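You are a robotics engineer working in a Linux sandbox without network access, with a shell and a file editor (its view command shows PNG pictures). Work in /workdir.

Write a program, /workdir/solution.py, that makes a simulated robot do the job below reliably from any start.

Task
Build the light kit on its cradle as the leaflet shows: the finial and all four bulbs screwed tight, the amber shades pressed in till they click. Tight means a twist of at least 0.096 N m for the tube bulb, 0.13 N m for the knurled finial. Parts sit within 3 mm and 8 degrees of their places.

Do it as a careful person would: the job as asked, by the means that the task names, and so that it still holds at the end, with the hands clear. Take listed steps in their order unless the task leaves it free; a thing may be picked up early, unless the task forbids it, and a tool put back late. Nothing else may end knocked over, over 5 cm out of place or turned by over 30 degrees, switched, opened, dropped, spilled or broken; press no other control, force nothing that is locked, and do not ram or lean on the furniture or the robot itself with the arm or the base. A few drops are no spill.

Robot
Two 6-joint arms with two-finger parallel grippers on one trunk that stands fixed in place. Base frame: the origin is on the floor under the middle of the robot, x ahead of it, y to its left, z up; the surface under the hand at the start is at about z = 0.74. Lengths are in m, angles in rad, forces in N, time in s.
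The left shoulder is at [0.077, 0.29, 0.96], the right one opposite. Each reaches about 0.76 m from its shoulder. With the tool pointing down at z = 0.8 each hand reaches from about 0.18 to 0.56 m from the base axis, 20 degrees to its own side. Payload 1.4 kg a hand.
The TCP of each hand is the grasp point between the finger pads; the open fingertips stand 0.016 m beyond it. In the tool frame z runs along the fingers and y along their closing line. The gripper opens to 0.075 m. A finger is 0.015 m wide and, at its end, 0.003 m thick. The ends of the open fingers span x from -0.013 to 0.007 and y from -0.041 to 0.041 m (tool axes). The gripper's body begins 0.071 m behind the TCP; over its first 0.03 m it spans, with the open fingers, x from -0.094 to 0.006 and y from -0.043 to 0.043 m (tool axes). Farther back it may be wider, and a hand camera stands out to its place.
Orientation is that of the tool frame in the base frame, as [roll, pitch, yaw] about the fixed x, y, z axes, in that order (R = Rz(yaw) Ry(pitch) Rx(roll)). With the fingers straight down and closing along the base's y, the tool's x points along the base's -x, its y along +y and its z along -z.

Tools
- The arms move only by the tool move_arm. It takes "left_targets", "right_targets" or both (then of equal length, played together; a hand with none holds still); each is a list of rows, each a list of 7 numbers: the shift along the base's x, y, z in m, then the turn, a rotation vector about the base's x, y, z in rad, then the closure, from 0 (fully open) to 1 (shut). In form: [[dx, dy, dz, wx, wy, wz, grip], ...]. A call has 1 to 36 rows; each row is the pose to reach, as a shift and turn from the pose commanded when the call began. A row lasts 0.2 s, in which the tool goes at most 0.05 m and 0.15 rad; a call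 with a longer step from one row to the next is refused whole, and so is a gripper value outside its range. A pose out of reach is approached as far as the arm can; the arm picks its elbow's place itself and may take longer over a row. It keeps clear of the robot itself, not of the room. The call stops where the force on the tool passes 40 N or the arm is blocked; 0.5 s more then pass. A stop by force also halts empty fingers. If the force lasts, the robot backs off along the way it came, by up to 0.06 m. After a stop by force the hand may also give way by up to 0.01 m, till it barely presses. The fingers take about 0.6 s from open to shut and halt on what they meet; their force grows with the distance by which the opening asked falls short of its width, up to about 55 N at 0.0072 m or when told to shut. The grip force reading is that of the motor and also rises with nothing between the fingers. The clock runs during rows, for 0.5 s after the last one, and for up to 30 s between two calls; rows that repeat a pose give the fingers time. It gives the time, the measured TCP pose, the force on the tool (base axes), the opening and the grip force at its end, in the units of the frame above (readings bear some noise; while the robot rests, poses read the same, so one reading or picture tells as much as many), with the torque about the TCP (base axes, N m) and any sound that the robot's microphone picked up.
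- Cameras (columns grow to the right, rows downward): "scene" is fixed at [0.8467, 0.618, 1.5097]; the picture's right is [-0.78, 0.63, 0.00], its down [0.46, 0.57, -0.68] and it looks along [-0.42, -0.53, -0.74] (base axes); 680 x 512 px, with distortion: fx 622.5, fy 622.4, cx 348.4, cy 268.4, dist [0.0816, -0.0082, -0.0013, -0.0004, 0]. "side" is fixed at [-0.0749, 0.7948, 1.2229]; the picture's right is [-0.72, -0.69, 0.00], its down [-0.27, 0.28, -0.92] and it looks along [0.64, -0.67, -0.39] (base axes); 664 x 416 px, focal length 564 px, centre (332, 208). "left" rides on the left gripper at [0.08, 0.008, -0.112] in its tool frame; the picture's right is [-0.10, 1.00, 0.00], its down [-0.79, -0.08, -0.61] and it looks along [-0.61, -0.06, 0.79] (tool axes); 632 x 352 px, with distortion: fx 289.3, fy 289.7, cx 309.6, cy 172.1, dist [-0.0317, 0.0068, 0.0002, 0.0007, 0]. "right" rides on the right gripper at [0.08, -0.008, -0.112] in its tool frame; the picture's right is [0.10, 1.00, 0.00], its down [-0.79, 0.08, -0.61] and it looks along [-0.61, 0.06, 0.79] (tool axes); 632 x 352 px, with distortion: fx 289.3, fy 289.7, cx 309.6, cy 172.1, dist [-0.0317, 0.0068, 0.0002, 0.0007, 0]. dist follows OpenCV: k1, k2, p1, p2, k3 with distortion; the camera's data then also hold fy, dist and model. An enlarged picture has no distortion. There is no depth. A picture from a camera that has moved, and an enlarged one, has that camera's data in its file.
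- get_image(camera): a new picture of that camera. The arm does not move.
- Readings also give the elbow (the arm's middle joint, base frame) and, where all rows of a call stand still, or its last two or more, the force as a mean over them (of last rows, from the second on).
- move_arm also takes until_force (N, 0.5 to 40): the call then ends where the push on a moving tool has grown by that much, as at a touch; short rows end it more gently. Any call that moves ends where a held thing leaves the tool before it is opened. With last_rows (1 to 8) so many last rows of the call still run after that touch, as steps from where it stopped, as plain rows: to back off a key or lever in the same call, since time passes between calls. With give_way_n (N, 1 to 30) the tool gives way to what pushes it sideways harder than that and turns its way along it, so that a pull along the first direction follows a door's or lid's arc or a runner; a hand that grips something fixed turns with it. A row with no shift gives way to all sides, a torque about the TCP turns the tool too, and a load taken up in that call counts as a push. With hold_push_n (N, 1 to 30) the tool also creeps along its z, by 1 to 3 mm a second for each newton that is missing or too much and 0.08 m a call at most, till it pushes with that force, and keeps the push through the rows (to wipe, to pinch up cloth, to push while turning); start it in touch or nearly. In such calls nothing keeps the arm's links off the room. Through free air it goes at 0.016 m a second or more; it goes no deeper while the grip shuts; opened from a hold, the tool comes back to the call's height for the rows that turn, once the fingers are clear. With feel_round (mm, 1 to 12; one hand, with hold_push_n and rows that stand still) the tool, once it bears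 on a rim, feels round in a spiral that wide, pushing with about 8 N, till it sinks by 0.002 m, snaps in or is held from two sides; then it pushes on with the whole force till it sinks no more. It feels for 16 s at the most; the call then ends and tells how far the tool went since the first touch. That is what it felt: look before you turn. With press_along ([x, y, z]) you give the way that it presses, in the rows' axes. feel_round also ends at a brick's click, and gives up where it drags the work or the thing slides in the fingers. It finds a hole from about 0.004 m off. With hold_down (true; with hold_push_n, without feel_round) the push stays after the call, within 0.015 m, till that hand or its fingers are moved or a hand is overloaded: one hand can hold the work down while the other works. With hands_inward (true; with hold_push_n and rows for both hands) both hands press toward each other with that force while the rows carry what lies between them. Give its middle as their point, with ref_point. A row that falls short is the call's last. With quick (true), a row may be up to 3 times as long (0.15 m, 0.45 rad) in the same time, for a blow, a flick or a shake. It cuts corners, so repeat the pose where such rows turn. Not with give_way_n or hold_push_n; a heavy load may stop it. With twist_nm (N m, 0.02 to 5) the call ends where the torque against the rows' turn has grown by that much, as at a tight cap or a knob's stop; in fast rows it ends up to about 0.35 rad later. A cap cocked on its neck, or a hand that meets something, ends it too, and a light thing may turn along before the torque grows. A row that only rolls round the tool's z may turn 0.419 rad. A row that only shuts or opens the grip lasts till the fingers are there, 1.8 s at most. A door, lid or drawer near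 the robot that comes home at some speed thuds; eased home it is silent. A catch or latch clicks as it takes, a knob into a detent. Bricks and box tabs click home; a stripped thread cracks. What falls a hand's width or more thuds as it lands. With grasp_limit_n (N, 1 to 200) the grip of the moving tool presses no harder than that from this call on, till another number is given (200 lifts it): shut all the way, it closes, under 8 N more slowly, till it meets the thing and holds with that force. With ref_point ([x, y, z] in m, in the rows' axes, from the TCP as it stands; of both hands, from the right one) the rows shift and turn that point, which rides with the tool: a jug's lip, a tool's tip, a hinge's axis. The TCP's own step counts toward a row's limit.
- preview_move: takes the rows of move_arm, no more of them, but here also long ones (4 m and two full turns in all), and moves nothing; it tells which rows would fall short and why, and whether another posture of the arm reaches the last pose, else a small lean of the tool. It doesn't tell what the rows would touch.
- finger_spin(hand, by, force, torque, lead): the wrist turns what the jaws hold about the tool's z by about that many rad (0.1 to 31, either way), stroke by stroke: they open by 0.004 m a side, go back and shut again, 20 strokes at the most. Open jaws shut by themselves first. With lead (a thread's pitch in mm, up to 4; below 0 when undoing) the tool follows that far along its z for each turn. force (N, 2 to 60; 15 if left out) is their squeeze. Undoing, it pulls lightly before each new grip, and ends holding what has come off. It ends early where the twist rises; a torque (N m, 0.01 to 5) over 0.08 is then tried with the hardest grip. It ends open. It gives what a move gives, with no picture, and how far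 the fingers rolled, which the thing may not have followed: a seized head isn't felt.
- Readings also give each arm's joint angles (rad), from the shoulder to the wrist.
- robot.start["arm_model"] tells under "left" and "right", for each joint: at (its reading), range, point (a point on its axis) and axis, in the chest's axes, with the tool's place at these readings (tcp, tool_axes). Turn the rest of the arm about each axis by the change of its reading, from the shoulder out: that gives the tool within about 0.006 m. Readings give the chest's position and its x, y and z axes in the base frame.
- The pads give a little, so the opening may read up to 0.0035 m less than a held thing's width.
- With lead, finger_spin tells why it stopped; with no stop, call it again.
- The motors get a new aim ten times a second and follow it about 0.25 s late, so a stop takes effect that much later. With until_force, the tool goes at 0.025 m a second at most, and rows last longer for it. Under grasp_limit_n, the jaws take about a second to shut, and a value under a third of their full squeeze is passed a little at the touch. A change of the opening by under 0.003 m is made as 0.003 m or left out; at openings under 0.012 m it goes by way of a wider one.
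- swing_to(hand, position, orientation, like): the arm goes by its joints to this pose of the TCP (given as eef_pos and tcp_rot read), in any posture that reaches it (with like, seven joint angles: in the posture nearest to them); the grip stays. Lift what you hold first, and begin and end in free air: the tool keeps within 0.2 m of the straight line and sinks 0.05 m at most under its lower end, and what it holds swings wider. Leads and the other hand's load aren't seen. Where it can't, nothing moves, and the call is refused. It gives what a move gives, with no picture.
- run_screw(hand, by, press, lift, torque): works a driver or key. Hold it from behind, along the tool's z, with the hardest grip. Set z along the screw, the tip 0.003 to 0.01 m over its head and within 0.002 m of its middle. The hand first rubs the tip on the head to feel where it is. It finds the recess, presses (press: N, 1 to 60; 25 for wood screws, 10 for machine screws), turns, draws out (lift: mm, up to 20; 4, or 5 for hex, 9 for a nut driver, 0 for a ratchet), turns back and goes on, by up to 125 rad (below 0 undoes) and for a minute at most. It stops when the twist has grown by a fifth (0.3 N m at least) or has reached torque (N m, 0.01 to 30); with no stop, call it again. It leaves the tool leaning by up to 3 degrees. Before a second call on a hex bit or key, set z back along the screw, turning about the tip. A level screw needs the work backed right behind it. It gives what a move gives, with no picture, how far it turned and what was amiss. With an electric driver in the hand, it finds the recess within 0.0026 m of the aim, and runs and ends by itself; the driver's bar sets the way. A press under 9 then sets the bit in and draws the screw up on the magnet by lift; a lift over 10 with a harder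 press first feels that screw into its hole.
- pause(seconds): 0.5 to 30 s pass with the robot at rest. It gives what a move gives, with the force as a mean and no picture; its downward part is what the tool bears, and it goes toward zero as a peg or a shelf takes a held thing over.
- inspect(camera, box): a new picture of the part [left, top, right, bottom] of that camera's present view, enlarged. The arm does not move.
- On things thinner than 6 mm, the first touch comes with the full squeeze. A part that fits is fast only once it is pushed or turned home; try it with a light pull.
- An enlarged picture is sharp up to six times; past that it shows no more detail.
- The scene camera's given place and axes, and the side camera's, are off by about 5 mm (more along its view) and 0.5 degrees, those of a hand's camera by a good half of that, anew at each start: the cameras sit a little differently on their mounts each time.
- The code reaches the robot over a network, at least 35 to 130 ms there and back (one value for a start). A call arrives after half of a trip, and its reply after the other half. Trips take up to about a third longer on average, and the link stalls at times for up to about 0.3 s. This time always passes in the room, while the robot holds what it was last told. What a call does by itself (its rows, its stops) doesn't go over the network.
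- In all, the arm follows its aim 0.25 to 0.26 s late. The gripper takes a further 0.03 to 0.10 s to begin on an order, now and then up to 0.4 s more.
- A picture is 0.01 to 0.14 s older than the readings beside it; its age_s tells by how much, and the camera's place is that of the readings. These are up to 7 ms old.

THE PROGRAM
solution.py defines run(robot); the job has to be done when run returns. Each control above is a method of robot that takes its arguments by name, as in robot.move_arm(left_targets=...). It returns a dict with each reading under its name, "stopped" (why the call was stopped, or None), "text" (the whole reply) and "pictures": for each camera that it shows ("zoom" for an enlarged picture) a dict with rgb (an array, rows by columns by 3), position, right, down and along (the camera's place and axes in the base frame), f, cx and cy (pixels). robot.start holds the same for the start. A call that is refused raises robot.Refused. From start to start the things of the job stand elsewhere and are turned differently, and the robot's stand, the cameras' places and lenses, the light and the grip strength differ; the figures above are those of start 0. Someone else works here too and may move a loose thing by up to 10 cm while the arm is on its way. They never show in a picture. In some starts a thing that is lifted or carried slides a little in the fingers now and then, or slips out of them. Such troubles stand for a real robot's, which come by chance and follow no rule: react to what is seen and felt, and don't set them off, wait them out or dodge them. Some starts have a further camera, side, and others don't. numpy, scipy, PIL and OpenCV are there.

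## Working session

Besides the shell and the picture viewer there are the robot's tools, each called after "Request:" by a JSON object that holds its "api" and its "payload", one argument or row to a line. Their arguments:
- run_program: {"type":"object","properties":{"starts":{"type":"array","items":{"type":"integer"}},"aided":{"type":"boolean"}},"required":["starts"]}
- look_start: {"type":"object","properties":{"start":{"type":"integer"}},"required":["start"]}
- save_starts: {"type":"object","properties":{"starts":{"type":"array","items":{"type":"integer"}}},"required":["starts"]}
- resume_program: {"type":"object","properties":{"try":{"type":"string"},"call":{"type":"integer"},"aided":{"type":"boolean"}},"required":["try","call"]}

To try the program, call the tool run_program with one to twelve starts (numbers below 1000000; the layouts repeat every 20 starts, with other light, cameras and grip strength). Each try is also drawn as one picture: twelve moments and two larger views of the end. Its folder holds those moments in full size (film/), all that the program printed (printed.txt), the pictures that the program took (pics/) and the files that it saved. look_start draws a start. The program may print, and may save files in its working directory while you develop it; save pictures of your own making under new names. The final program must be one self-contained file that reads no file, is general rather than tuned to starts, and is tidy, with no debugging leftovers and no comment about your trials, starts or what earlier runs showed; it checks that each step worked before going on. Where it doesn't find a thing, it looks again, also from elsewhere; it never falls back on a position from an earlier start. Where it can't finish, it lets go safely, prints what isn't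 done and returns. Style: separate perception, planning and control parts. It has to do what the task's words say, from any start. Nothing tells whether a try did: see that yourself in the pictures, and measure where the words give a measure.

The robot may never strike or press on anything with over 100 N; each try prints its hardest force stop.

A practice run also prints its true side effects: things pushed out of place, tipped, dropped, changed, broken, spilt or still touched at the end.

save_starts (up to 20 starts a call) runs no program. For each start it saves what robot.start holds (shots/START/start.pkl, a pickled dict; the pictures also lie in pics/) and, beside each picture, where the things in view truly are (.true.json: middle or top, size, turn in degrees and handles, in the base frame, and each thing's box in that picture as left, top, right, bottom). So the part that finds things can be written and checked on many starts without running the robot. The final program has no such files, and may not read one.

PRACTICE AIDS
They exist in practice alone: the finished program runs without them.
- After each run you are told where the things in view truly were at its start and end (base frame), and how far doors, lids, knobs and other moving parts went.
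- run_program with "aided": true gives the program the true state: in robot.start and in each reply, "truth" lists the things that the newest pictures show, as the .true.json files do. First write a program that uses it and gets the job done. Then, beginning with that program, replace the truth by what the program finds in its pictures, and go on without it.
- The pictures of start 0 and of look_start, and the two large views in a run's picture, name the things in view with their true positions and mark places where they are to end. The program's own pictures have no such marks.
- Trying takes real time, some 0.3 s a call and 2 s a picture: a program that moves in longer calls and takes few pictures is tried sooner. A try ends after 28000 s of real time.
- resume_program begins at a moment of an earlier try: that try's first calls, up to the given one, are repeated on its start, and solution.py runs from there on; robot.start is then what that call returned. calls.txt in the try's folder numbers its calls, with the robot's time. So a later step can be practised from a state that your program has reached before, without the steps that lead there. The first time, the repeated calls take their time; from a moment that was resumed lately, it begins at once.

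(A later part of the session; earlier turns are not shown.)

```bash
cd /workdir && cat dev/s1_base.py dev/s2_models.py
```

```text
"""Builds the four-lamp light kit on its cradle.

Order of the leaflet: centre cap, neck, finial, shade cups, sleeves, bulbs, shades.

The file has these parts: geometry, models of the things, perception, planning,
control, and the job itself. Lengths are in m and angles in rad, unless a name
or a docstring says mm or degrees. A pose is a 4 x 4 matrix.
"""
import functools
import itertools
from dataclasses import dataclass

import cv2
import numpy as np
from scipy.linalg import block_diag
from scipy.spatial import ConvexHull
from scipy.spatial.transform import Rotation

# ============================================================================
# Geometry
# ============================================================================

MM = 0.001
DEG = np.pi / 180
UP = np.array([0.0, 0.0, 1.0])


def norm(v):
    return np.linalg.norm(v, axis=-1)


def unit(v):
    return v / np.maximum(norm(v), 1e-12)[..., None]


def turn(rotvec):
    return Rotation.from_rotvec(rotvec).as_matrix()


def rotvec(R):
    return Rotation.from_matrix(R).as_rotvec()


def pose(R=np.eye(3), p=(0, 0, 0)):
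    T = np.zeros(np.broadcast_shapes(np.shape(R)[:-2], np.shape(p)[:-1]) + (4, 4))
    T[..., :3, :3], T[..., :3, 3], T[..., 3, 3] = R, p, 1
    return T


def inv(T):
    return pose(T[:3, :3].T, -T[:3, :3].T @ T[:3, 3])


def carry(T, points):
    """The points as pose T places them; a stack of poses gives a stack of results."""
    points = np.asarray(points)
    origin = T[..., :3, 3] if points.ndim == 1 else T[..., None, :3, 3]
    return points @ np.swapaxes(T[..., :3, :3], -1, -2) + origin


def shifted(T, by):
    return pose(T[..., :3, :3], T[..., :3, 3] + by)


def moved(T, twist):
    """T shifted by twist[:3] and turned about its own origin by twist[3:]."""
    return pose(turn(twist[3:]) @ T[:3, :3], T[:3, 3] + twist[:3])


def gap(A, B):
    """The twist that takes pose A to pose B."""
    return np.r_[B[:3, 3] - A[:3, 3], rotvec(B[:3, :3] @ A[:3, :3].T)]


def hinge(point, by):
    """The motion that turns about a point by a rotation vector."""
    R = turn(by)
    return pose(R, point - R @ point)


def between(a, b):
    """The shortest rotation vector that takes direction a to direction b."""
    axis = np.cross(a, b)
    return unit(axis) * np.arctan2(norm(axis), a @ b)


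def angle_about(axis, a, b):
    """The angle by which direction a has to turn about an axis to face like b."""
    return np.arctan2((axis * np.cross(a, b)).sum(-1), (a * b).sum(-1) - (a * axis).sum(-1) * (b * axis).sum(-1))


def tilt_of(T):
    return np.arccos(np.clip(T[..., 2, 2], -1, 1))


def twist_map(R, origin):
    """Turns a twist about `origin`, given in the axes R, into one about the world's origin."""
    return np.block([[R, np.cross(origin, R.T).T], [np.zeros((3, 3)), R]])


def nearest_rotation(M):
    u, _, vt = np.linalg.svd(M)
    return u @ vt


def hand_axes(yaw, lean):
    """Tool axes with a level closing line; the fingers lean from straight down toward yaw."""
    return turn(np.multiply.outer(yaw, UP)) @ turn([0, -lean, 0]) @ np.diag([-1.0, 1.0, -1.0])


# ============================================================================
# Models of the things
# ============================================================================

COLOURS = {name: np.array(rgb, float) for name, rgb in dict(
    cream=(235, 230, 185), white=(240, 240, 228), black=(50, 50, 45), brass=(225, 175, 65),
    wood=(165, 115, 60), amber=(200, 125, 40), board=(62, 86, 115), table=(235, 208, 145),
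    hole=(70, 65, 45), grey=(170, 165, 145), rim=(330, 260, 90)).items()}


class Shape:
    """A solid of revolution about z.

    Each row is (radius, height, colour) in mm; the rows go from below up the
    outside, and a row's colour holds until the next row. A clear shape lets light
    through, a shiny one mirrors its surroundings, and a rounded one has no creases.
    """

    def __init__(self, *rows, clear=False, shiny=False, rounded=False, ends_alike=False):
        self.clear, self.shiny, self.ends_alike = clear, shiny, ends_alike
        self.paint = np.array([COLOURS[row[2]] for row in rows[:-1]])
        profile = np.array([row[:2] for row in rows], float) * MM
        self.r, self.z = profile.T
        step = np.diff(profile, axis=0)
        self.normal = unit(step[:, ::-1] * (1, -1))
        self.rise = np.where(np.abs(step[:, 1]) < 1e-5, 1e-5, step[:, 1])
        self.slope = step[:, 0] / self.rise
        self.radius, self.height = self.r.max(), self.z.max()
        self.flat = self.height < self.radius
        before, after = np.roll(self.normal, 1, axis=0), self.normal
        self.crease = ((before * after).sum(1) < np.cos(36 * DEG)) & (not rounded) | \
                      (np.roll(self.paint, 1, axis=0) != self.paint).any(1)

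    def lowest(self, at):
        """The height of its lowest point at a pose, or at each of a stack of poses."""
        upward = at[..., 2, 2, None]
        return at[..., 2, 3] + (self.z * upward - self.r * np.sqrt(np.maximum(1 - upward ** 2, 0))).min(-1)

    def resting(self, spot, tilt, direction=0.0):
        """Its pose with its middle over a spot on the ground, and its top tilted toward a direction."""
        axes = turn(direction * UP) @ turn([0, tilt, 0])
        return pose(axes, spot - axes[:, 2] * (1, 1, 0) * self.height / 2 - UP * self.lowest(pose(axes)))

    def contour(self, eye, spacing):
        """Points and tangents of the outline and the creases, as seen from the point eye."""
        far, bearing = np.hypot(*eye[:2]), np.arctan2(eye[1], eye[0])
        out = []
        for i, (nr, nz) in enumerate(self.normal):
            r, z = self.r[i], self.z[i]
            if r > MM:
                count = max(10, int(2 * np.pi * r / spacing))
                a = np.arange(count) * 2 * np.pi / count
                seen = [n[0] * (far * np.cos(a) - r) + n[1] * (eye[2] - z) > 0 for n in self.normal[[i - 1, i]]]
                a = a[seen[0] | seen[1] if self.crease[i] else seen[0] ^ seen[1]] + bearing
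                c, s = np.cos(a), np.sin(a)
                out.append(np.c_[r * c, r * s, z + 0 * a, -s, c, 0 * a])
            grazing = (r - nz * (eye[2] - z) / nr) / far if nr > 0.05 else 2
            if abs(grazing) < 1:
                dr, dz = self.r[i + 1] - r, self.z[i + 1] - z
                count = max(1, round(np.hypot(dr, dz) / spacing))
                f = (np.arange(count) + 0.5) / count
                for a in bearing + np.arccos(grazing) * np.array([-1, 1]):
                    way = np.array([dr * np.cos(a), dr * np.sin(a), dz])
                    points = (r * np.cos(a), r * np.sin(a), z) + f[:, None] * way
                    out.append(np.c_[points, np.tile(unit(way), (count, 1))])
        out = np.vstack(out)
        return out[:, :3], out[:, 3:]

    def crossings(self, eye, rays):
        """Distance at which each ray enters through each band of the profile (inf: it doesn't)."""
        r_eye = self.r[:-1] + self.slope * (eye[2] - self.z[:-1])
        widen = rays[:, 2:] * self.slope
        a = (rays[:, :2] ** 2).sum(1)[:, None] - widen ** 2
        b = (rays[:, :2] @ eye[:2])[:, None] - r_eye * widen
        disc = b * b - a * (eye[:2] @ eye[:2] - r_eye ** 2)
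        t = (-b - np.sign(self.rise) * np.sqrt(np.abs(disc))) / a
        share = (eye[2] + t * rays[:, 2:] - self.z[:-1]) / self.rise
        return np.where((disc > 0) & (share >= 0) & (share <= 1) & (t > 0), t, np.inf)


SHAPES = dict(
    cap=Shape((4.5, 0, "cream"), (28, 0, "grey"), (28, 8, "cream"), (23, 12.3, "cream"), (12, 13.8, "cream"),
              (4.5, 14, "hole"), (4.5, 0, None)),
    neck=Shape((4.5, 0, "black"), (9, 0, "black"), (9, 22, "black"), (4.5, 22, "black"), (4.5, 0, None),
               ends_alike=True),
    finial=Shape((0, 0, "brass"), (9.2, 0, "brass"), (11, 2.5, "brass"), (11, 14, "brass"), (9.5, 17, "brass"),
                 (5, 20, "brass"), (6.2, 24, "brass"), (3.9, 29.1, "brass"), (0, 30.9, None),
                 shiny=True, rounded=True),
    cup=Shape((10.9, 0, "brass"), (29, 0, "brass"), (29, 12.8, "brass"), (27.6, 12.8, "brass"), (27.6, 2, "brass"),
              (10.9, 2, "brass"), (10.9, 0, None)),
    sleeve=Shape((10.7, 0, "white"), (13, 0, "white"), (13, 34, "white"), (10.7, 34, "grey"), (10.7, 0, None),
                 ends_alike=True),
    bulb=Shape((0, 0, "grey"), (7, 0, "grey"), (7, 14, "white"), (9.6, 18.5, "white"), (14.5, 25.5, "white"),
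               (16, 31.4, "white"), (16, 62.2, "white"), (14.5, 69.2, "white"), (9.2, 74.6, "white"),
               (5, 76.2, "white"), (0, 76.4, None)),
    shade=Shape((24.2, 0, "amber"), (25.3, 0, "amber"), (25.3, 11.5, "amber"), (29.4, 21.5, "amber"),
                (29.4, 100, "rim"), (26.5, 100, "amber"), (26.5, 21.5, "amber"), (24.2, 11.5, "amber"),
                (24.2, 0, None), clear=True),
    holder=Shape((7.7, 0, "wood"), (14, 0, "wood"), (14, 18, "wood"), (7.7, 18, "wood"), (7.7, 0, None)),
    peg=Shape((0, 0, "wood"), (8.8, 0, "wood"), (8.8, 7, "wood"), (0, 7, None)),
    pin=Shape((0, 0, "wood"), (3.7, 0, "wood"), (3.7, 9, "wood"), (0, 9, None)),
    body=Shape((0, 0, "cream"), (57, 0, "cream"), (57, 3.8, "cream"), (56, 5, "cream"), (56, 32, "cream"),
               (53, 42, "cream"), (47.7, 46.5, "cream"), (42, 49.8, "cream"), (25, 51.5, "cream"), (0, 52, None)),
    stud=Shape((0, 52, "brass"), (3.9, 52, "brass"), (3.9, 95.8, "brass"), (1.7, 97.5, "brass"), (0, 97.5, None),
               rounded=True),
    socket=Shape((0, 0, "wood"), (12, 0, "wood"), (12, 42, "cream"), (21, 42, "grey"), (21, 46, "cream"),
                 (10, 46, "black"), (10, 81.6, "black"), (8.9, 83.8, "black"), (7.8, 83.8, "brass"),
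                 (7.8, 65.5, "brass"), (0, 65.5, None)),
)
PARTS = dict(cap=1, neck=1, finial=1, cup=4, sleeve=4, bulb=4, shade=4)
STANDS = dict(bulb="holder", sleeve="peg", neck="pin")      # what keeps a part upright on the board
HOLDER_FLOOR = 3 * MM

# The kit's own frame lies on the board under the stud; x points away from the board's lettering.
SOCKET_SPOTS = 0.105 * np.sqrt(0.5) * np.array([[1, -1, 0], [1, 1, 0], [-1, -1, 0], [-1, 1, 0]])
BOARD = np.array([[-0.195, -0.359], [0.124, -0.359], [0.124, 0.359], [-0.195, 0.359]])
GROUND = BOARD.min(0) - (0.025, 0.05), BOARD.max(0) + (0.015, 0.08)    # free table; the leaflet stands behind it
TABLE = -9 * MM

# A finger, in tool axes, with y counted outward from its gripping face.
FINGER_BLOCKS = [np.array(block) * MM for block in (
    [(x, y, z) for x, z, thick in ((7, 16, 3), (-9, 16, 3), (7, -16, 9), (-36, -16, 9)) for y in (0, thick)],
    [(x, y, z) for x, z, thick in ((7, -16, 9), (-36, -16, 9), (7, -52, 25), (-70, -52, 25),
                                   (7, -70, 26), (-94, -70, 26)) for y in (0, thick)])]
FINGERTIPS = np.array([(7, 0, 16), (-9, 0, 16)]) * MM       # the corners at its end
PALM_BLOCK = np.array(list(itertools.product((-94, 7), (-50, 50), (-101, -63)))) * MM
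# Its straight edges that the hand camera sees: two ends, and a point on the finger's side of the edge.
FINGER_EDGES = np.array([[(5.6, 3.67, 10.2), (5.7, 7.82, -12.5), (0, 2, -10)],
                         [(5.9, 10.8, -19.6), (5.7, 23.5, -49.5), (0, 5, -30)],
                         [(-7.8, -0.28, 12.7), (-41.4, 1.31, -24.2), (0, 4, -20)],
                         [(6.51, 0.87, 13.7), (6.65, 2.43, 14.34), (0, 2, 0)]]) * MM


def on_finger(points, side, opening):
    return points * (1, side, 1) + (0, side * opening / 2, 0)


class Linkage:
    """The six joints of an arm, in the base frame: a swing, three parallel hinges, and two at the wrist."""
    JOINTS = [0, 1, 3, 4, 5, 6]
    WEIGHTS = (15.0, 10.0, 4.0, 8.0)    # N: upper arm, forearm, wrist, hand
    STIFFNESS = np.array([80.0, 80.0, 80.0, 10.0, 10.0, 10.0])  # N m per rad

    def __init__(self, model, chest):
        self.rest, self.range = (np.array(model[key], float)[self.JOINTS] for key in ("at", "range"))
        self.points = carry(chest, np.array(model["point"])[self.JOINTS])
        self.axes = unit(np.array(model["axis"], float)[self.JOINTS]) @ chest[:3, :3].T
        self.home = chest @ pose(nearest_rotation(np.array(model["tool_axes"]).T), model["tcp"])
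        self.wrist = self.points[5] + self.axes[5] * ((self.points[4] - self.points[5]) @ self.axes[5])

    def forward(self, angles):
        """The tool's pose, and a point and the direction of each joint's axis."""
        T, points, axes = np.eye(4), [], []
        for point, axis, angle in zip(self.points, self.axes, angles - self.rest):
            points.append(carry(T, point))
            axes.append(T[:3, :3] @ axis)
            T = T @ hinge(point, axis * angle)
        return T @ self.home, np.array(points), np.array(axes)

    def loads(self, angles):
        """The torque that the arm's own weight puts on each joint."""
        tool, p, axes = self.forward(angles)
        centres = np.array([(p[1] + p[2]) / 2, (p[2] + p[3]) / 2, p[4], carry(tool, (-0.044, 0, -0.11))])
        moments = np.cross(centres - p[:, None], -UP) * np.array(self.WEIGHTS)[:, None]
        borne = np.array([1, 2, 3, 5]) >= np.arange(6)[:, None]
        return ((moments * borne[..., None]).sum(1) * axes).sum(1)

    def torques(self, angles, force):
        """The torque that a force on the tool puts on each joint."""
        tool, p, axes = self.forward(angles)
        return (np.cross(tool[:3, 3] - p, force) * axes).sum(1)

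    def inverse(self, tools):
        """Joint angles for a stack of tool poses, and how far the elbow is bent (0: out of reach)."""
        p, a = self.points, self.axes
        motion = tools @ inv(self.home)
        swing = angle_about(a[0], self.wrist - p[0], carry(motion, self.wrist) - p[0])
        motion = hinge(p[0], -swing[:, None] * a[0]) @ motion
        finger_way = motion[:, :3, :3] @ a[5]
        pitch = angle_about(a[1], a[5], finger_way)
        tilt = turn(pitch[:, None] * a[1])
        side = angle_about(tilt @ a[4], tilt @ a[5], finger_way)
        roll = angle_about(finger_way, tilt @ a[4], motion[:, :3, :3] @ a[4])
        span = carry(motion, self.wrist) - tilt @ (self.wrist - p[3]) - p[1]
        upper, fore = p[2] - p[1], p[3] - p[2]
        cosine = (norm(span) ** 2 - upper @ upper - fore @ fore) / (2 * norm(upper) * norm(fore))
        bend = np.arccos(np.clip(cosine, -1, 1))
        elbow = bend - angle_about(a[1], upper, fore)
        lift = angle_about(a[1], upper + turn(elbow[:, None] * a[1]) @ fore, span)
        return self.rest + np.c_[swing, lift, elbow, pitch - lift - elbow, side, roll], bend
```

```bash
cd /workdir && cat dev/s6_control.py
```

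```text
# ============================================================================
# Control
# ============================================================================


class Setback(Exception):
    """A step went wrong in a way that another attempt may mend."""


class Hand:
    """Moves one hand to true poses in the kit's frame."""
    FREE = np.zeros(3)
    ROWS = 24       # in one call, so that it turns by less than half a turn

    def __init__(self, robot, scene, name):
        self.robot, self.scene, self.name, self.arm = robot, scene, name, scene.arms[name]
        self.closure, self.reply = 0.0, robot.start
        self.part = None                # what it carries
        self.load = self.FREE           # the force on the tool for which the present command allows
        self.shortfall = np.zeros(6)    # how much further it was told to go than it went

    @property
    def pose(self):
        return self.arm.tool.pose

    @property
    def twist(self):
        """The torque, in N m, with which the hand turns something clockwise as seen from above."""
        return self.reply[self.name + "_ft_torque"][2]

    @property
    def heard(self):
        return str(self.reply.get("heard", ""))

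    def send(self, shifts, **options):
        """Plays rows of six numbers with the present grip; tells why they were stopped, or None."""
        rows, before = [[*map(float, shift), self.closure] for shift in shifts], self.arm.joints.reading
        self.reply = self.robot.move_arm(**{self.name + "_targets": rows}, **options)
        self.scene.read(self.reply)
        self.shortfall = self.shortfall + shifts[-1] - gap(before, self.arm.joints.reading)
        stop = self.reply["stopped"] or ("out of reach" if "out of reach" in self.reply["text"] else None)
        DEV.moved(self, rows, options)  # DEV
        if stop:
            self.load, self.shortfall = self.FREE, np.zeros(6)
        if self.part and ("left the tool" in (stop or "") or self.arm.opening < self.part.shape.radius / 2):
            raise Setback(f"the {self.part.kind} left the fingers")
        return stop

    def follow(self, poses, loads=None, **options):
        """Goes through poses, one a row, bearing a force at each; tells why it was stopped, or None."""
        loads = np.broadcast_to(self.FREE if loads is None else loads, (len(poses), 3))
        poses = np.concatenate([[self.pose], within_limits(self.arm, poses)])
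        commands = short_steps(self.arm.commands_for(poses, np.vstack([self.load, loads])))
        self.load = loads[-1]
        for first in range(0, len(commands) - 1, self.ROWS):
            stop = self.send([gap(commands[first], T) for T in commands[first + 1:first + 1 + self.ROWS]], **options)
            if stop:
                return stop
        return None

    def glide(self, goal, **options):
        """Goes straight to a pose."""
        return self.follow(pace([self.pose, goal], 0.015, 0.1), **options)

    def travel(self, goal):
        """Goes to a pose over everything that stands in between."""
        points, relief = hand_points(self.arm.opening), Relief(self.scene.without(self.part), 15 * MM)
        relief.top = np.maximum(relief.top, max((SHAPES[kind].height for kind in self.scene.missing()), default=TABLE))
        if self.part:
            points = np.vstack([points, carry(inv(self.pose), self.part.points)])
            route = plan_carrying(self.arm, self.part, goal, points, relief)
        else:
            route = plan_route(self.arm, self.pose, goal, points, relief)
        stop = self.follow(pace(route, 0.03, 0.12))
        if stop:
            raise Setback(f"the {self.name} hand was {stop}")

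    def settle(self, goal, sideways, upward):
        """Corrects the soft arm's place till it is near enough to a pose; fails if something keeps it far from it."""
        self.shortfall, leeway = np.zeros(6), max(3 * MM, 1.7 * upward)
        for _ in range(6):
            error = gap(self.pose, goal)
            if norm(error[:2]) < sideways and abs(error[2]) < upward and norm(error[3:5]) < 1.2 * DEG:
                return
            self.glide(goal)
            if norm(self.shortfall[:3]) > 18 * MM:      # it bears on something
                DEV.say('bears', gap(self.pose, goal) * 1000, self.shortfall * 1000)  # DEV
                self.ease()
                leeway += 2 * MM
                break
        error = gap(self.pose, goal)
        DEV.say('unsettled', error * 1000, self.shortfall * 1000)  # DEV
        if norm(error[:2]) > sideways + 2 * MM or abs(error[2]) > upward + leeway:
            self.ease()
            raise Setback(f"the {self.name} hand doesn't get to its place")

    def ease(self):
        """Takes back the part of its last commands that the hand couldn't follow."""
        rows = 1 + int(max(norm(self.shortfall[:3]) / 0.03, norm(self.shortfall[3:]) / 0.1))
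        self.send(np.outer(np.arange(1, rows + 1) / rows, -self.shortfall))
        self.shortfall = np.zeros(6)

    def lower(self, goal):
        """Goes down to a pose, or till the hand meets something."""
        for _ in range(4):
            height, self.shortfall = self.pose[2, 3], np.zeros(6)
            if not self.glide(goal, until_force=4) and self.shortfall[2] < -3 * MM:
                self.shortfall *= (0, 0, 0.7, 0, 0, 0)
                self.ease()
            if self.pose[2, 3] < goal[2, 3] + 7 * MM or self.pose[2, 3] > height - MM:
                return

    def drag(self, touch, way):
        """Goes down toward a pose, bears lightly on what it meets, and draws that along."""
        self.settle(shifted(touch, UP * 17 * MM), MM, 3 * MM)
        self.lower(shifted(touch, -UP * 8 * MM))
        self.follow(pace([self.pose, shifted(self.pose, way + 5 * MM * unit(way))], 0.006, 0.1), 4 * UP)
        self.glide(shifted(self.pose, UP * 40 * MM))

    def press(self, force):
        """Pushes down on what it holds, up to a force in N, and lets up again, without leaving its place.

        The push leans a little with the fingers, which spares the soft wrist.
        """
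        outward = unit((self.pose[:3, 3] - self.arm.shoulder) * (1, 1, 0))
        way = UP - 0.45 * (self.pose[:3, 2] @ outward) * outward
        levels = np.arange(force, 0, -0.5)
        commands = self.arm.commands_for(np.array([self.pose] * len(levels)), np.outer(levels, way))
        peak = next(level for level, T in zip(levels, commands) if norm(gap(commands[-1], T)[:3]) < 0.19)
        shares = np.r_[np.linspace(0, 1, 14)[1:], 1, np.linspace(1, 0, 10)]
        DEV.say('press', peak)  # DEV
        self.follow(np.array([self.pose] * len(shares)), np.outer(shares * peak, way))

    def screw_poses(self, place, angles):
        """The poses that follow the thread of a place clockwise by some angles."""
        drops = np.outer(angles * THREADS[place.kind][0] / (2 * np.pi), UP)
        return shifted(hinge(place.foot, -np.outer(angles, UP)) @ self.pose, -drops)

    def turn_screw(self, place, last_yaw, push=0.0):
        """Turns what it holds clockwise as far as a yaw, pushing with some N; tells whether it met resistance."""
        angle = yaw_of(self.pose) - last_yaw
        poses = self.screw_poses(place, np.linspace(0, angle, 2 + int(abs(angle) / 0.125))[1:])
        stop = self.follow(poses, push * UP, twist_nm=0.14)
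        if push and not stop:
            self.follow(self.pose[None])
        return bool(stop) or self.twist > 0.14

    def tighten(self, place, last_yaw):
        """Turns on in small steps till the twist is well over what is tight; gives the highest twist felt."""
        highest = 0
        for _ in range(14):
            if highest > THREADS[place.kind][1] + 0.2 or yaw_of(self.pose) < last_yaw - 5 * DEG:
                break
            self.follow(self.screw_poses(place, np.array([3, 3]) * DEG))
            highest = max(highest, self.twist)
            print('%.2f' % self.twist, end=' ')  # DEV
        return highest

    def set_opening(self, width):
        """Sets the opening for the next move."""
        self.closure = float(np.clip(1 - width / 0.075, 0, 1))

    def open(self, width):
        self.part = None
        self.set_opening(width)
        self.send(np.zeros((1, 6)))

    def holds(self, kind):
        """Whether the opening is that of fingers shut on a part of some kind."""
        return self.closure == 1 and -7 * MM < self.arm.opening - 2 * SHAPES[kind].radius < 2 * MM

    def squeeze(self, kind):
        self.closure = 1.0
        self.send(np.zeros((1, 6)), grasp_limit_n=GRIPS[kind].force)
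        if not self.holds(kind):
            raise Setback(f"the fingers missed the {kind}")
```

```bash
cd /workdir && cat dev/s7_job.py
```

```text
# ============================================================================
# The job
# ============================================================================


class Job:
    """Takes the steps of the leaflet one by one, checks each, and mends what goes wrong."""
    ATTEMPTS = 7
    PARKING = dict(left=(0.27, 0.48, 1.02), right=(0.27, -0.42, 1.02))     # in the base frame
    SURVEY = np.array([(x, y, 0) for x in (-0.1, 0.03) for y in (0, 0.22, -0.22)])

    def __init__(self, robot):
        self.robot, self.scene = robot, Scene(robot)
        self.hands = {name: Hand(robot, self.scene, name) for name in self.scene.arms}
        self.hand = self.hands["left"]      # the one at work
        self.calibrated = []
        self.todo = leaflet()
        self.setbacks = 0           # at the present place
        self.way_back = None        # how to put the carried part back where it was taken

    # ---- getting to know the scene

    def park(self, hand):
        goal = self.scene.base.pose @ pose(hand_axes(0, 0), self.PARKING[hand.name])
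        if norm(gap(hand.pose, goal)[:3]) > 0.06:
            hand.travel(goal)

    def use(self, arm):
        """Puts an arm to work, and the other one out of its way."""
        self.park(next(hand for hand in self.hands.values() if hand.arm is not arm))
        self.hand = self.hands[arm.name]
        if self.scene.things and arm not in self.calibrated:
            self.calibrate(arm)

    def calibrate(self, arm):
        """Learns how an arm, its fingers and its camera differ from their readings."""
        views = [viewpoint(arm, np.zeros(3), swing) for swing in (0, 0.6, -0.6)]
        for index, view in enumerate(view for view in views if view is not None):
            self.hand.travel(view)
            self.scene.look(arm, self.scene.things[0])
            for width in (0.022, 0.045, 0.075) * (index == 0):
                self.hand.open(width)
                self.scene.look_at_fingers(arm)
        self.calibrated.append(arm)
        DEV.say('mount', gap(arm.given_mount, arm.camera.local) * 1000)  # DEV

    def watch(self, spot, swing=0.0):
        """Brings a hand's camera over a spot; tells whether one gets there."""
        for arm in sorted(self.scene.arms.values(), key=lambda a: a is not self.hand.arm):
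            if viewpoint(arm, spot, swing) is not None:
                self.use(arm)
                self.hand.travel(viewpoint(arm, spot, swing))
                return True
        return False

    def find_kit(self):
        for swing, side in itertools.product((0, 0.5), (0.15, -0.15, 0.45, -0.45)):
            if self.watch(np.array([0, side, 0]), swing) and self.scene.find_kit(self.hand.arm):
                return
        raise Setback("the kit isn't to be seen")

    def find_parts(self, place):
        """Looks round till all parts are accounted for; one that went missing may also have fallen onto a place."""
        lost = self.scene.lost
        hints = [Solid(place.kind, place.at(height)) for height in (place.rest, *place.entries)
                 if any(norm((spot - place.foot)[:2]) < 0.03 for spot in lost)]
        for swing, spot in itertools.product((0, 0.6, -0.6), [*lost, *self.SURVEY]):
            if self.scene.missing() and self.watch(spot, swing):
                self.scene.discover(self.hand.arm, bool(lost or swing), hints)
        self.scene.lost = []
        DEV.missing(self)  # DEV

    # ---- bringing a part to its place

    def check_sight(self, part, look):
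        """Looks at a part; fails if it isn't there."""
        if not look(self.hand.arm, part):
            DEV.tell('unseen', part)  # DEV
            self.scene.forget(part)
            raise Setback(f"the {part.kind} isn't where it should be")
        DEV.tell('seen', part)  # DEV

    def grip(self, part, plan, look):
        """Closes the fingers round a part; `look` finds it anew and tells whether it is there."""
        hand, above = self.hand, plan.hold.rise(part.pose)

        def grasp(rise):
            return shifted(plan.hold.tool(part.pose, plan.take_spin), UP * rise)

        hand.set_opening(open_width(part.kind))
        hand.travel(grasp(above))
        self.check_sight(part, look)
        if self.scene.lost and not self.setbacks:
            raise Setback("a part has been moved")
        hand.settle(grasp(above), 3 * MM, 6 * MM)
        hand.glide(grasp(7 * MM), until_force=8)
        self.check_sight(part, look)
        DEV.say('line', gap(hand.pose, grasp(7 * MM)) * 1000)  # DEV
        if norm(gap(hand.pose, grasp(7 * MM))[:3]) > 12 * MM:
            raise Setback(f"the {hand.name} hand is off its line")
        hand.settle(grasp(0), 1.5 * MM, 1.5 * MM)
        hand.squeeze(part.kind)

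    def take(self, part, plan):
        """Picks a part up, and checks that it hasn't slid in the fingers."""
        hand = self.hand
        self.grip(part, plan, self.scene.look_at_loose)
        self.way_back = spare_place(part.kind, part.pose), plan.hold, plan.take_spin
        self.scene.attach(hand.arm, part, plan.hold.height)
        hand.part = part
        hand.glide(shifted(hand.pose, UP * 40 * MM))
        DEV.lifted(self)  # DEV
        self.scene.look_at_held(hand.arm, part)
        DEV.tell('held', part)  # DEV
        if norm(carry(part.local, UP * plan.hold.height) - UP * plan.hold.setback) > 7 * MM:
            raise Setback(f"the {part.kind} slid in the fingers")

    def insert(self, place, hold, spin):
        """Carries the part over a place and lowers it there, looking before each narrow passage.

        Its distance from the camera is what is least sure, so further tries aim a little nearer or farther.
        """
        hand, part = self.hand, self.hand.part
        outward = unit(hold.tool(place.home, spin)[:3, 0] * (-1, -1, 0))

        def at(height, aim=0.0):
            return hold.carrying(part, shifted(place.at(height), outward * aim), spin)

        hand.travel(at(place.entries[0] + 30 * MM))
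        for entry, floor in zip(place.entries, [*place.entries[1:] + 15 * MM, place.rest]):
            for aim in np.array([0, -1.5, 0, -3, 1.5]) * MM:
                for rise, sideways in ((10 * MM, 2 * MM), (5 * MM, 0.9 * MM)):
                    self.scene.look_at_held(hand.arm, part)
                    hand.settle(at(entry + rise, aim), sideways, 3 * MM)
                DEV.tell('over', part)  # DEV
                hand.lower(at(floor - 6 * MM, aim))
                DEV.tell('down', part)  # DEV
                if place.kind in THREADS and place in self.todo:
                    self.scene.look_at_held(hand.arm, part)
                    DEV.tell('sits', part)  # DEV
                if place.admits(part, entry, floor):
                    break
                hand.glide(at(entry + 10 * MM))
            else:
                raise Setback(f"the {part.kind} doesn't go down onto the {place.name}")

    def release(self, place):
        """Lets go of the carried part, backs off, and checks that it sits at a place, or looks where it has toppled."""
        hand, part, on_kit = self.hand, self.hand.part, place in self.todo
        hand.open(open_width(part.kind))
        part.put(place.at(place.rest), spread((0.5, 0.5, 1.5) if on_kit else (2, 2, 0.3), 0.5))
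        hand.glide(shifted(hand.pose, UP * 25 * MM))
        if part.shape.flat and not part.upright:
            self.scene.forget(part)
            return self.find_parts(self.todo[0])
        self.check_sight(part, self.scene.look_at_mounted if on_kit else self.scene.look_at_loose)
        if part.foot[2] > place.rest + 2.5 * MM:
            raise Setback(f"the {part.kind} sits too high")

    def pull_out(self, kind, wanted):
        """Drags a flat part of some kind into the open, if one has less room than is wanted; tells whether it did."""
        for part in self.scene.loose(kind):
            lies_flat = part.shape.flat and part.plumb and abs(part.shape.lowest(part.pose)) < 3 * MM
            if lies_flat and (found := plan_drag(self.scene, part, wanted)):
                (arm, touch, way), planned = found, part.middle
                DEV.say('PLAN drag', arm.name, (part.middle * 1000).round(), way * 1000, 'yaw %.0f lean %.0f' % (yaw_of(touch) / DEG, np.arccos(-touch[2, 2]) / DEG))  # DEV
                self.use(arm)
                self.hand.set_opening(0)
                self.hand.travel(shifted(touch, UP * 45 * MM))
                self.check_sight(part, self.scene.look_at_loose)
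                self.hand.drag(shifted(touch, part.middle - planned), way)
                self.scene.forget(part)
                self.find_parts(self.todo[0])
                return True
        return False

    def next_move(self, place):
        """Finds, and if need be makes room for, the next move toward filling a place; as plan_supply gives it."""
        self.pull_out(place.kind, 2 * MM)
        for _ in range(3):
            for margin in (3 * MM, MM):
                if found := plan_supply(self.scene, place, self.hand.arm, margin):
                    return found
            if not self.pull_out(place.kind, 25 * MM):
                break
        if found := plan_clearing(self.scene, place.kind):
            return found
        for part in self.scene.loose(place.kind):
            self.scene.forget(part)
        raise Setback(f"no {place.kind} is within reach")

    def supply(self, place):
        """Brings a loose part to a place, if need be by way of spots where it is turned or changes hands; gives it."""
        for part in self.scene.loose(place.kind):
            if part.upright and norm(part.foot - place.at(place.rest)[:3, 3]) < 3 * MM:
                return part
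        for _ in range(6):
            part, goal, plan = self.next_move(place)
            DEV.plan(part, goal, plan)  # DEV
            self.use(plan.arm)
            self.take(part, plan)
            screwed = goal is place and place.kind in THREADS
            self.insert(goal, plan.hold, plan.sweep[1] if screwed else plan.put_spin)
            if screwed:
                self.hand.turn_screw(place, plan.sweep[0], push=2)
            self.release(goal)
            if goal is place:
                return part
        raise Setback(f"the {place.kind} didn't get to its place")

    # ---- making it fast

    def regrip(self, place):
        """Grips the part at a place in the way that is best for working on it; gives that plan."""
        plan = plan_work(self.scene, place, self.hand.arm, 3 * MM) or plan_work(self.scene, place, self.hand.arm, MM)
        if not plan:
            raise Setback(f"the {place.name} is out of reach")
        DEV.plan(place.part, place, plan)  # DEV
        self.use(plan.arm)
        self.grip(place.part, plan, self.scene.look_at_mounted)
        return plan

    def screw_down(self, place):
        """Turns a threaded part, stroke by stroke, till it is both down and tight.

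        The joints' friction shows in the twist, so it has to be far over what is tight once, or well over it twice.
        """
        plan, part = self.regrip(place), place.part
        hand, (pitch, tight) = self.hand, THREADS[place.kind]

        def grasp(spin):
            return plan.hold.tool(pose(p=part.foot), spin)

        turns, proof = 2 + 1.5 * (part.foot[2] - place.foot[2]) / pitch, 0
        for _ in range(2 + int(2 * np.pi * turns / np.ptp(plan.sweep))):
            twist = hand.tighten(place, plan.sweep[0]) if hand.turn_screw(place, plan.sweep[0]) else 0
            DEV.say('stroke', (plan.sweep[1] - yaw_of(hand.pose)) // DEG, 'twist %.2f %.2f' % (hand.twist, twist), 'w %.1f' % (hand.arm.opening * 1000), end=' ')  # DEV
            hand.open(open_width(part.kind))
            part.put(place.at(part.foot[2]), spread((0.2, 0.2, 1.5), 0.3))
            hand.follow(grasp(np.linspace(yaw_of(hand.pose), plan.sweep[1], 3 + int(np.ptp(plan.sweep) / 0.13))[1:]))
            self.scene.look(hand.arm, part)
            print('z %.1f sup %.2f' % (part.foot[2] * 1000, part.support))  # DEV
            proof = (twist > tight + 0.1) * (proof + 1 + (twist > tight + 0.2))
            if proof >= 2 and part.foot[2] < place.foot[2] + min(0.6 * proof, 2.6) * MM:
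                return
            hand.settle(grasp(plan.sweep[1]), 1.5 * MM, 2 * MM)
            hand.squeeze(part.kind)
        raise Setback(f"the {place.name} doesn't get tight")

    def press_home(self, place):
        """Presses a shade into its cup, harder each time, till it clicks."""
        self.regrip(place)
        hand, clicked = self.hand, False
        for force in (24, 30, 36):
            hand.press(force)
            clicked = "snap" in hand.heard or "click" in hand.heard
            if clicked:
                break
        hand.open(open_width(place.kind))
        hand.glide(shifted(hand.pose, UP * 25 * MM))
        self.scene.look_at_mounted(hand.arm, place.part)
        DEV.tell('pressed', place.part)  # DEV
        if not clicked:
            raise Setback(f"the {place.name} doesn't click")

    # ---- the whole

    def recover(self):
        """Gets the hand empty and clear after a setback."""
        hand, part, way_back, self.way_back = self.hand, self.hand.part, self.way_back, None
        if part and hand.holds(part.kind):
            if way_back:
                self.insert(*way_back)
                self.release(way_back[0])
                if self.setbacks > 2:       # it may not lie as was thought
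                    self.scene.forget(part)
                return
            hand.lower(shifted(hand.pose, -UP * part.shape.lowest(part.pose)))
        if part:
            self.scene.forget(part)
        hand.open(min(max(hand.arm.opening + 2 * FINGER_ROOM, 0.03), 0.075) if hand.closure == 1 else hand.arm.opening)
        hand.glide(shifted(hand.pose, UP * 40 * MM))

    def fill(self, place):
        if not self.scene.things:
            self.find_kit()
        supplied = place.part in self.scene.things
        if self.scene.lost or not (supplied or self.scene.loose(place.kind)):
            self.find_parts(place)
        if place not in self.todo: raise Setback('skipped')  # DEV
        if not supplied:
            place.part = self.supply(place)
            place.part.mounted = True
        if place.kind in THREADS:
            self.screw_down(place)
        elif place.kind == "shade":
            self.press_home(place)

    def attempt(self, step, *arguments):
        """Takes a step; tells whether it went well."""
        try:
            step(*arguments)
            return True
        except (Setback, self.robot.Refused) as trouble:
            print("Setback:", trouble)
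            return False

    def work(self):
        while self.todo and self.setbacks < self.ATTEMPTS:
            if self.attempt(self.fill, self.todo[0]):
                print("Done:", self.todo.pop(0).name)
                self.setbacks = 0
                DEV.save(self)  # DEV
                if DEV.enough(self): return  # DEV
            else:
                self.setbacks += 1
                DEV.setback(self)  # DEV
                self.scene.doubt_board()
                any(self.attempt(self.recover) for _ in range(3))
        for hand in self.hands.values():
            self.attempt(self.park, hand)
        print("Not done: " + ", ".join(place.name for place in self.todo) if self.todo else "The light kit is built.")


def run(robot):
    return DEV.run(robot)  # DEV
    Job(robot).work()
```

```bash
cd /workdir && sed -n 1,300p dev/s4_belief.py
```

```text
# ============================================================================
# Perception: what the program believes about the kit, the parts and the arms
# ============================================================================
# All poses from here on are in the kit's frame, in which the board's top is z = 0.


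def spread(shift_mm, turn_degrees):
    """Standard deviations of a pose; each argument is one number or three."""
    return np.r_[np.broadcast_to(shift_mm, 3) * MM, np.broadcast_to(turn_degrees, 3) * DEG]


class Belief:
    """The joint covariance of small corrections to a set of frames."""

    def __init__(self):
        self.frames, self.cov = [], np.zeros((0, 0))

    def enrol(self, frame, sigma):
        self.frames.append(frame)
        self.cov = block_diag(self.cov, np.diag(np.square(sigma)))
        return np.arange(len(self.cov) - len(sigma), len(self.cov))

    def fade(self, slot, sigma, kept=0.0):
        """Forgets all but the share `kept` of what is known about some corrections."""
        self.cov[slot] *= kept
        self.cov[:, slot] *= kept
        self.loosen(slot, sigma * np.sqrt(1 - kept ** 2))

    def loosen(self, slot, sigma):
        self.cov[slot, slot] += np.square(sigma)

    def refresh(self):
        for frame in self.frames:
            frame.refresh()

    def correct(self, step):
        for frame in self.frames:
            frame.correct(step[frame.slot])
            frame.refresh()


class Frame:
    """An uncertain pose within a parent frame; its corrections turn it about the point `pivot`."""

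    def __init__(self, belief, parent, local, sigma, pivot=(0, 0, 0)):
        self.belief, self.parent, self.local, self.pivot = belief, parent, local, pivot
        self.slot = belief.enrol(self, sigma)
        self.refresh()

    @property
    def above(self):
        return np.eye(4) if self.parent is None else self.parent.pose

    def refresh(self):
        self.pose = self.above @ self.local

    def correct(self, step):
        self.local = shifted(hinge(carry(self.local, self.pivot), step[3:]) @ self.local, step[:3])

    def own_twists(self):
        return twist_map(self.above[:3, :3], carry(self.pose, self.pivot))

    def twists(self):
        """How the frame moves with each of the belief's corrections."""
        result = np.zeros((6, len(self.belief.cov))) if self.parent is None else self.parent.twists()
        result[:, self.slot] = self.own_twists()
        return result

    def put(self, at, sigma, parent=None, pivot=(0, 0, 0)):
        """Starts afresh from the pose `at`."""
        self.parent, self.pivot = parent, pivot
        self.local = inv(self.above) @ at
        self.belief.fade(self.slot, sigma)
        self.belief.refresh()


class Thing(Frame, Solid):
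    """A solid whose pose is estimated. `support` is the share of its outline that the last look confirmed."""

    def __init__(self, belief, kind, at, sigma):
        Solid.__init__(self, kind, at)
        Frame.__init__(self, belief, None, at, sigma)
        self.support, self.mounted = np.nan, False


class BoardFrame(Frame, Board):
    """The board, which may lie a little off its usual place under the kit."""


class Joints(Frame):
    """The tool's pose as the motors read it, corrected for each joint's offset, sag, play and drift."""
    PLAY = 0.004
    DRIFT = np.array([1.0, 1.0, 1.0, 2.0, 2.0, 2.0]) * 0.001
    SAG = np.array([0, 0, 0, 0.012, 0.025, 0])

    def __init__(self, belief, parent, linkage):
        self.linkage, self.angles, self.slack = linkage, linkage.rest, np.zeros(6)
        self.reading, self.terms = linkage.home, np.zeros((4, 6))
        self.terms[1] = self.SAG
        self.factors = np.array([np.ones(6), linkage.loads(self.angles), self.slack, np.ones(6)])
        sigma = np.r_[np.full(6, 0.025), 0.002 + self.SAG / 2, np.full(6, 0.002), self.DRIFT]
        super().__init__(belief, parent, linkage.home, sigma)

    @property
    def errors(self):
        return (self.factors * self.terms).sum(0)

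    def read(self, angles, reading):
        travel, self.angles, self.reading = angles - self.angles, angles, reading
        self.slack = np.clip(self.slack + 2 * travel / self.PLAY, -1, 1)
        self.factors[1:3] = self.linkage.loads(angles), self.slack
        kept = 0.97 * np.exp(-np.abs(travel).sum())
        self.terms[3] *= kept
        self.belief.fade(self.slot[-6:], self.DRIFT, kept)
        self.belief.refresh()

    def refresh(self):
        true, self.points, self.axes = self.linkage.forward(self.angles + self.errors)
        self.local = true @ inv(self.linkage.forward(self.angles)[0]) @ self.reading
        super().refresh()

    def correct(self, step):
        self.terms += step.reshape(4, 6)

    def own_twists(self):
        screws = twist_map(self.above[:3, :3], self.above[:3, 3]) @ np.c_[np.cross(self.points, self.axes), self.axes].T
        return np.hstack([screws * factor for factor in self.factors])


def read_tool(reply, name):
    return pose(Rotation.from_euler("xyz", reply[name + "_tcp_rot"]).as_matrix(), reply[name + "_eef_pos"])


class Arm:
    """Where an arm's fingers and its camera truly are."""

    def __init__(self, belief, base, name, start):
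        chest = pose(nearest_rotation(np.array(start["chest axes"]).T), start["chest position"])
        self.name, self.linkage = name, Linkage(start["arm_model"][name], chest)
        self.given_mount = inv(read_tool(start, name)) @ View(start["pictures"][name]).pose
        self.foot = Frame(belief, base, np.eye(4), spread(5, 0.9), self.linkage.points[0])
        self.joints = Joints(belief, self.foot, self.linkage)
        self.tool = Frame(belief, self.joints, np.eye(4), spread(3, 2.5))
        self.camera = Frame(belief, self.tool, self.given_mount, spread(4, 0.3))
        self.read(start)

    def read(self, reply):
        self.opening = reply[self.name + "_grip_width"]
        self.joints.read(np.array(reply[self.name + "_joint angles"])[Linkage.JOINTS], read_tool(reply, self.name))

    def read_view(self, view):
        self.joints.read(self.joints.angles, view.pose @ inv(self.given_mount))

    def lose_faith(self):
        """Becomes less sure of what has been learnt about the arm's joints."""
        self.foot.belief.loosen(self.foot.slot, spread(2, 0.3))
        self.foot.belief.loosen(self.joints.slot, np.outer([0.005, 0, 0, 0.015], [1, 1, 1, 2, 2, 2]).ravel())

    @property
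    def shoulder(self):
        return carry(self.foot.pose, self.linkage.points[0])

    def angles_for(self, tools):
        """The joint readings at a stack of true tool poses, leaving out sag; and the elbow's bend."""
        angles, bend = self.linkage.inverse(inv(self.foot.pose) @ tools @ inv(self.tool.local))
        return angles - self.joints.terms[0], bend - self.joints.terms[0, 2]

    def commands_for(self, tools, forces):
        """The poses to command so that the soft arm stands at true tool poses while forces act on the tool."""
        offsets, sag = self.joints.terms[:2]
        commands = []
        for tool, force, angles in zip(tools, forces, self.angles_for(tools)[0]):
            give = sag * self.linkage.loads(angles) + \
                (sag + 1 / Linkage.STIFFNESS) * self.linkage.torques(angles, force @ self.foot.pose[:3, :3])
            error = self.linkage.forward(angles + offsets)[0] @ inv(self.linkage.forward(angles - give)[0])
            commands.append(inv(self.foot.pose @ error) @ tool @ inv(self.tool.local))
        return commands


@dataclass
class Sight:
    """A view, the frame of its camera, some bodies, and a function that predicts their outline in it."""
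    view: View
    camera: Frame
    bodies: list
    predict: callable


def match_outline(sight, cov, narrowing):
    """Finds the edges near one sight's outline.

    Gives, for each body seen: the body, its twists against the camera, the information
    matrix and vector about that twist, and how well each of its points was confirmed.
    """
    view = sight.view
    view.pose = sight.camera.pose
    outline = sight.predict(view)
    if not len(outline):
        return []
    pull = view.pull(outline.points, outline.normals)
    lever, f = np.c_[pull, np.cross(outline.points, pull)], view.f[0]
    twists = {k: sight.bodies[k].twists() - sight.camera.twists() for k in np.unique(outline.owner)}
    doubt = np.zeros(len(outline))
    for k, twist in twists.items():
        own = outline.owner == k
        doubt[own] = np.sqrt(((lever[own] @ (twist @ cov @ twist.T)) * lever[own]).sum(1))
    tolerance = 1 + 0.2 * MM * norm(pull)
    reach = np.maximum(np.minimum(3 * doubt, 0.048 * f) * narrowing, 2 * tolerance)
    offset, weight = find_edges(view, outline, np.minimum(reach, 16))
    confirmed = np.minimum(2 * weight, 1) * (np.abs(offset) < reach / 2)
    weight = 0.4 * weight * (reach <= 16) / (1 + (4 * offset / reach) ** 2)
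    matches = []
    for k, twist in twists.items():
        own = outline.owner == k
        weighted = lever[own].T * weight[own] * np.clip(5 * confirmed[own].mean() - 0.75, 0, 1)
        middle = outline.points[own].mean(0)
        off_scale = np.r_[0.003 * (middle - view.eye), 0, 0, 0]
        misfit = twist_map(np.eye(3), middle) @ np.c_[np.diag(spread(0.12, 0.2)), off_scale]
        soften = np.linalg.inv(np.eye(6) + weighted @ lever[own] @ misfit @ misfit.T)
        matches.append((sight.bodies[k], twist, soften @ weighted @ lever[own], soften @ weighted @ offset[own],
                        confirmed[own]))
    return matches


def fit(belief, sights, rounds=8):
    """Corrects the belief till the outlines lie on the pictures' edges; tells how well each body was confirmed."""
    prior, total = np.linalg.inv(belief.cov), np.zeros(len(belief.cov))
    for narrowing in np.geomspace(1, 0.1, rounds):
        information, vector, confirmed = prior.copy(), -prior @ total, {}
        for sight in sights:
            for body, twist, matrix, pull, marks in match_outline(sight, belief.cov, narrowing):
                used = np.flatnonzero(twist.any(0))
                information[np.ix_(used, used)] += twist[:, used].T @ matrix @ twist[:, used]
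                vector += twist.T @ pull
                confirmed[body] = np.r_[confirmed.get(body, []), marks]
        step = np.linalg.solve(information, vector)
        belief.correct(step)
        total += step
    cov = np.linalg.inv(information)
    belief.cov = (cov + cov.T) / 2
    return confirmed


def snap(belief, sight, lose_faith):
    """Where the outline's place in the picture is too uncertain for `fit`, moves it as a whole onto the best edges.

    The sight's first body stands for all of them. Calls `lose_faith` first if they lie much farther off than expected.
    """
    view = sight.view
    view.pose = sight.camera.pose
    outline = sight.predict(view)
    if len(outline) < 15:
        return
    point = outline.points[norm(outline.pixels - outline.pixels.mean(0)).argmin()]
    pull = view.pull(np.array([point, point]), np.eye(2))
    lever = np.c_[pull, np.cross(point, pull)] @ (sight.bodies[0].twists() - sight.camera.twists())
    doubt = lever @ belief.cov @ lever.T
    shift = best_shift(view, outline, doubt)
    DEV.snapped(shift, doubt)  # DEV
    if shift @ np.linalg.solve(doubt + 4 * np.eye(2), shift) > 9:
        lose_faith()
        doubt = lever @ belief.cov @ lever.T
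    if np.trace(doubt) > 3 ** 2:
        belief.correct(belief.cov @ lever.T @ np.linalg.solve(doubt + np.eye(2), shift))


KIT = [("body", 0 * UP), ("stud", 0 * UP)] + [("socket", spot) for spot in SOCKET_SPOTS]


class Scene:
    """The kit, its parts and the two arms, kept up to date from readings and pictures."""
    FIXED = spread(0.05, 0.05)
    AHEAD = np.array([0.5, 0, 0.74 - TABLE])    # the frame's origin in the base frame, till the kit is found

    def __init__(self, robot):
        self.robot, self.belief = robot, Belief()
        self.base = Frame(self.belief, None, pose(p=-self.AHEAD), self.FIXED)
        self.arms = {name: Arm(self.belief, self.base, name, robot.start) for name in ("left", "right")}
        self.board = BoardFrame(self.belief, None, np.eye(4), spread((0.5, 0.5, 0.05), (0.02, 0.02, 0.1)))
        self.things = []
        self.lost = []      # spots near which a part went missing

    def add(self, kind, at, sigma):
        self.things.append(Thing(self.belief, kind, at, sigma))
        return self.things[-1]

    def forget(self, part):
        if part in self.things:
            self.things.remove(part)
            self.lost += [part.middle * (1, 1, 0)] * (part.kind in PARTS)

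    def doubt_board(self):
        """Allows for the board having slid a little."""
        self.belief.loosen(self.base.slot, spread((1, 1, 0), (0, 0, 0.2)))

    def loose(self, kind):
        return [thing for thing in self.things if thing.kind == kind and not thing.mounted]
```

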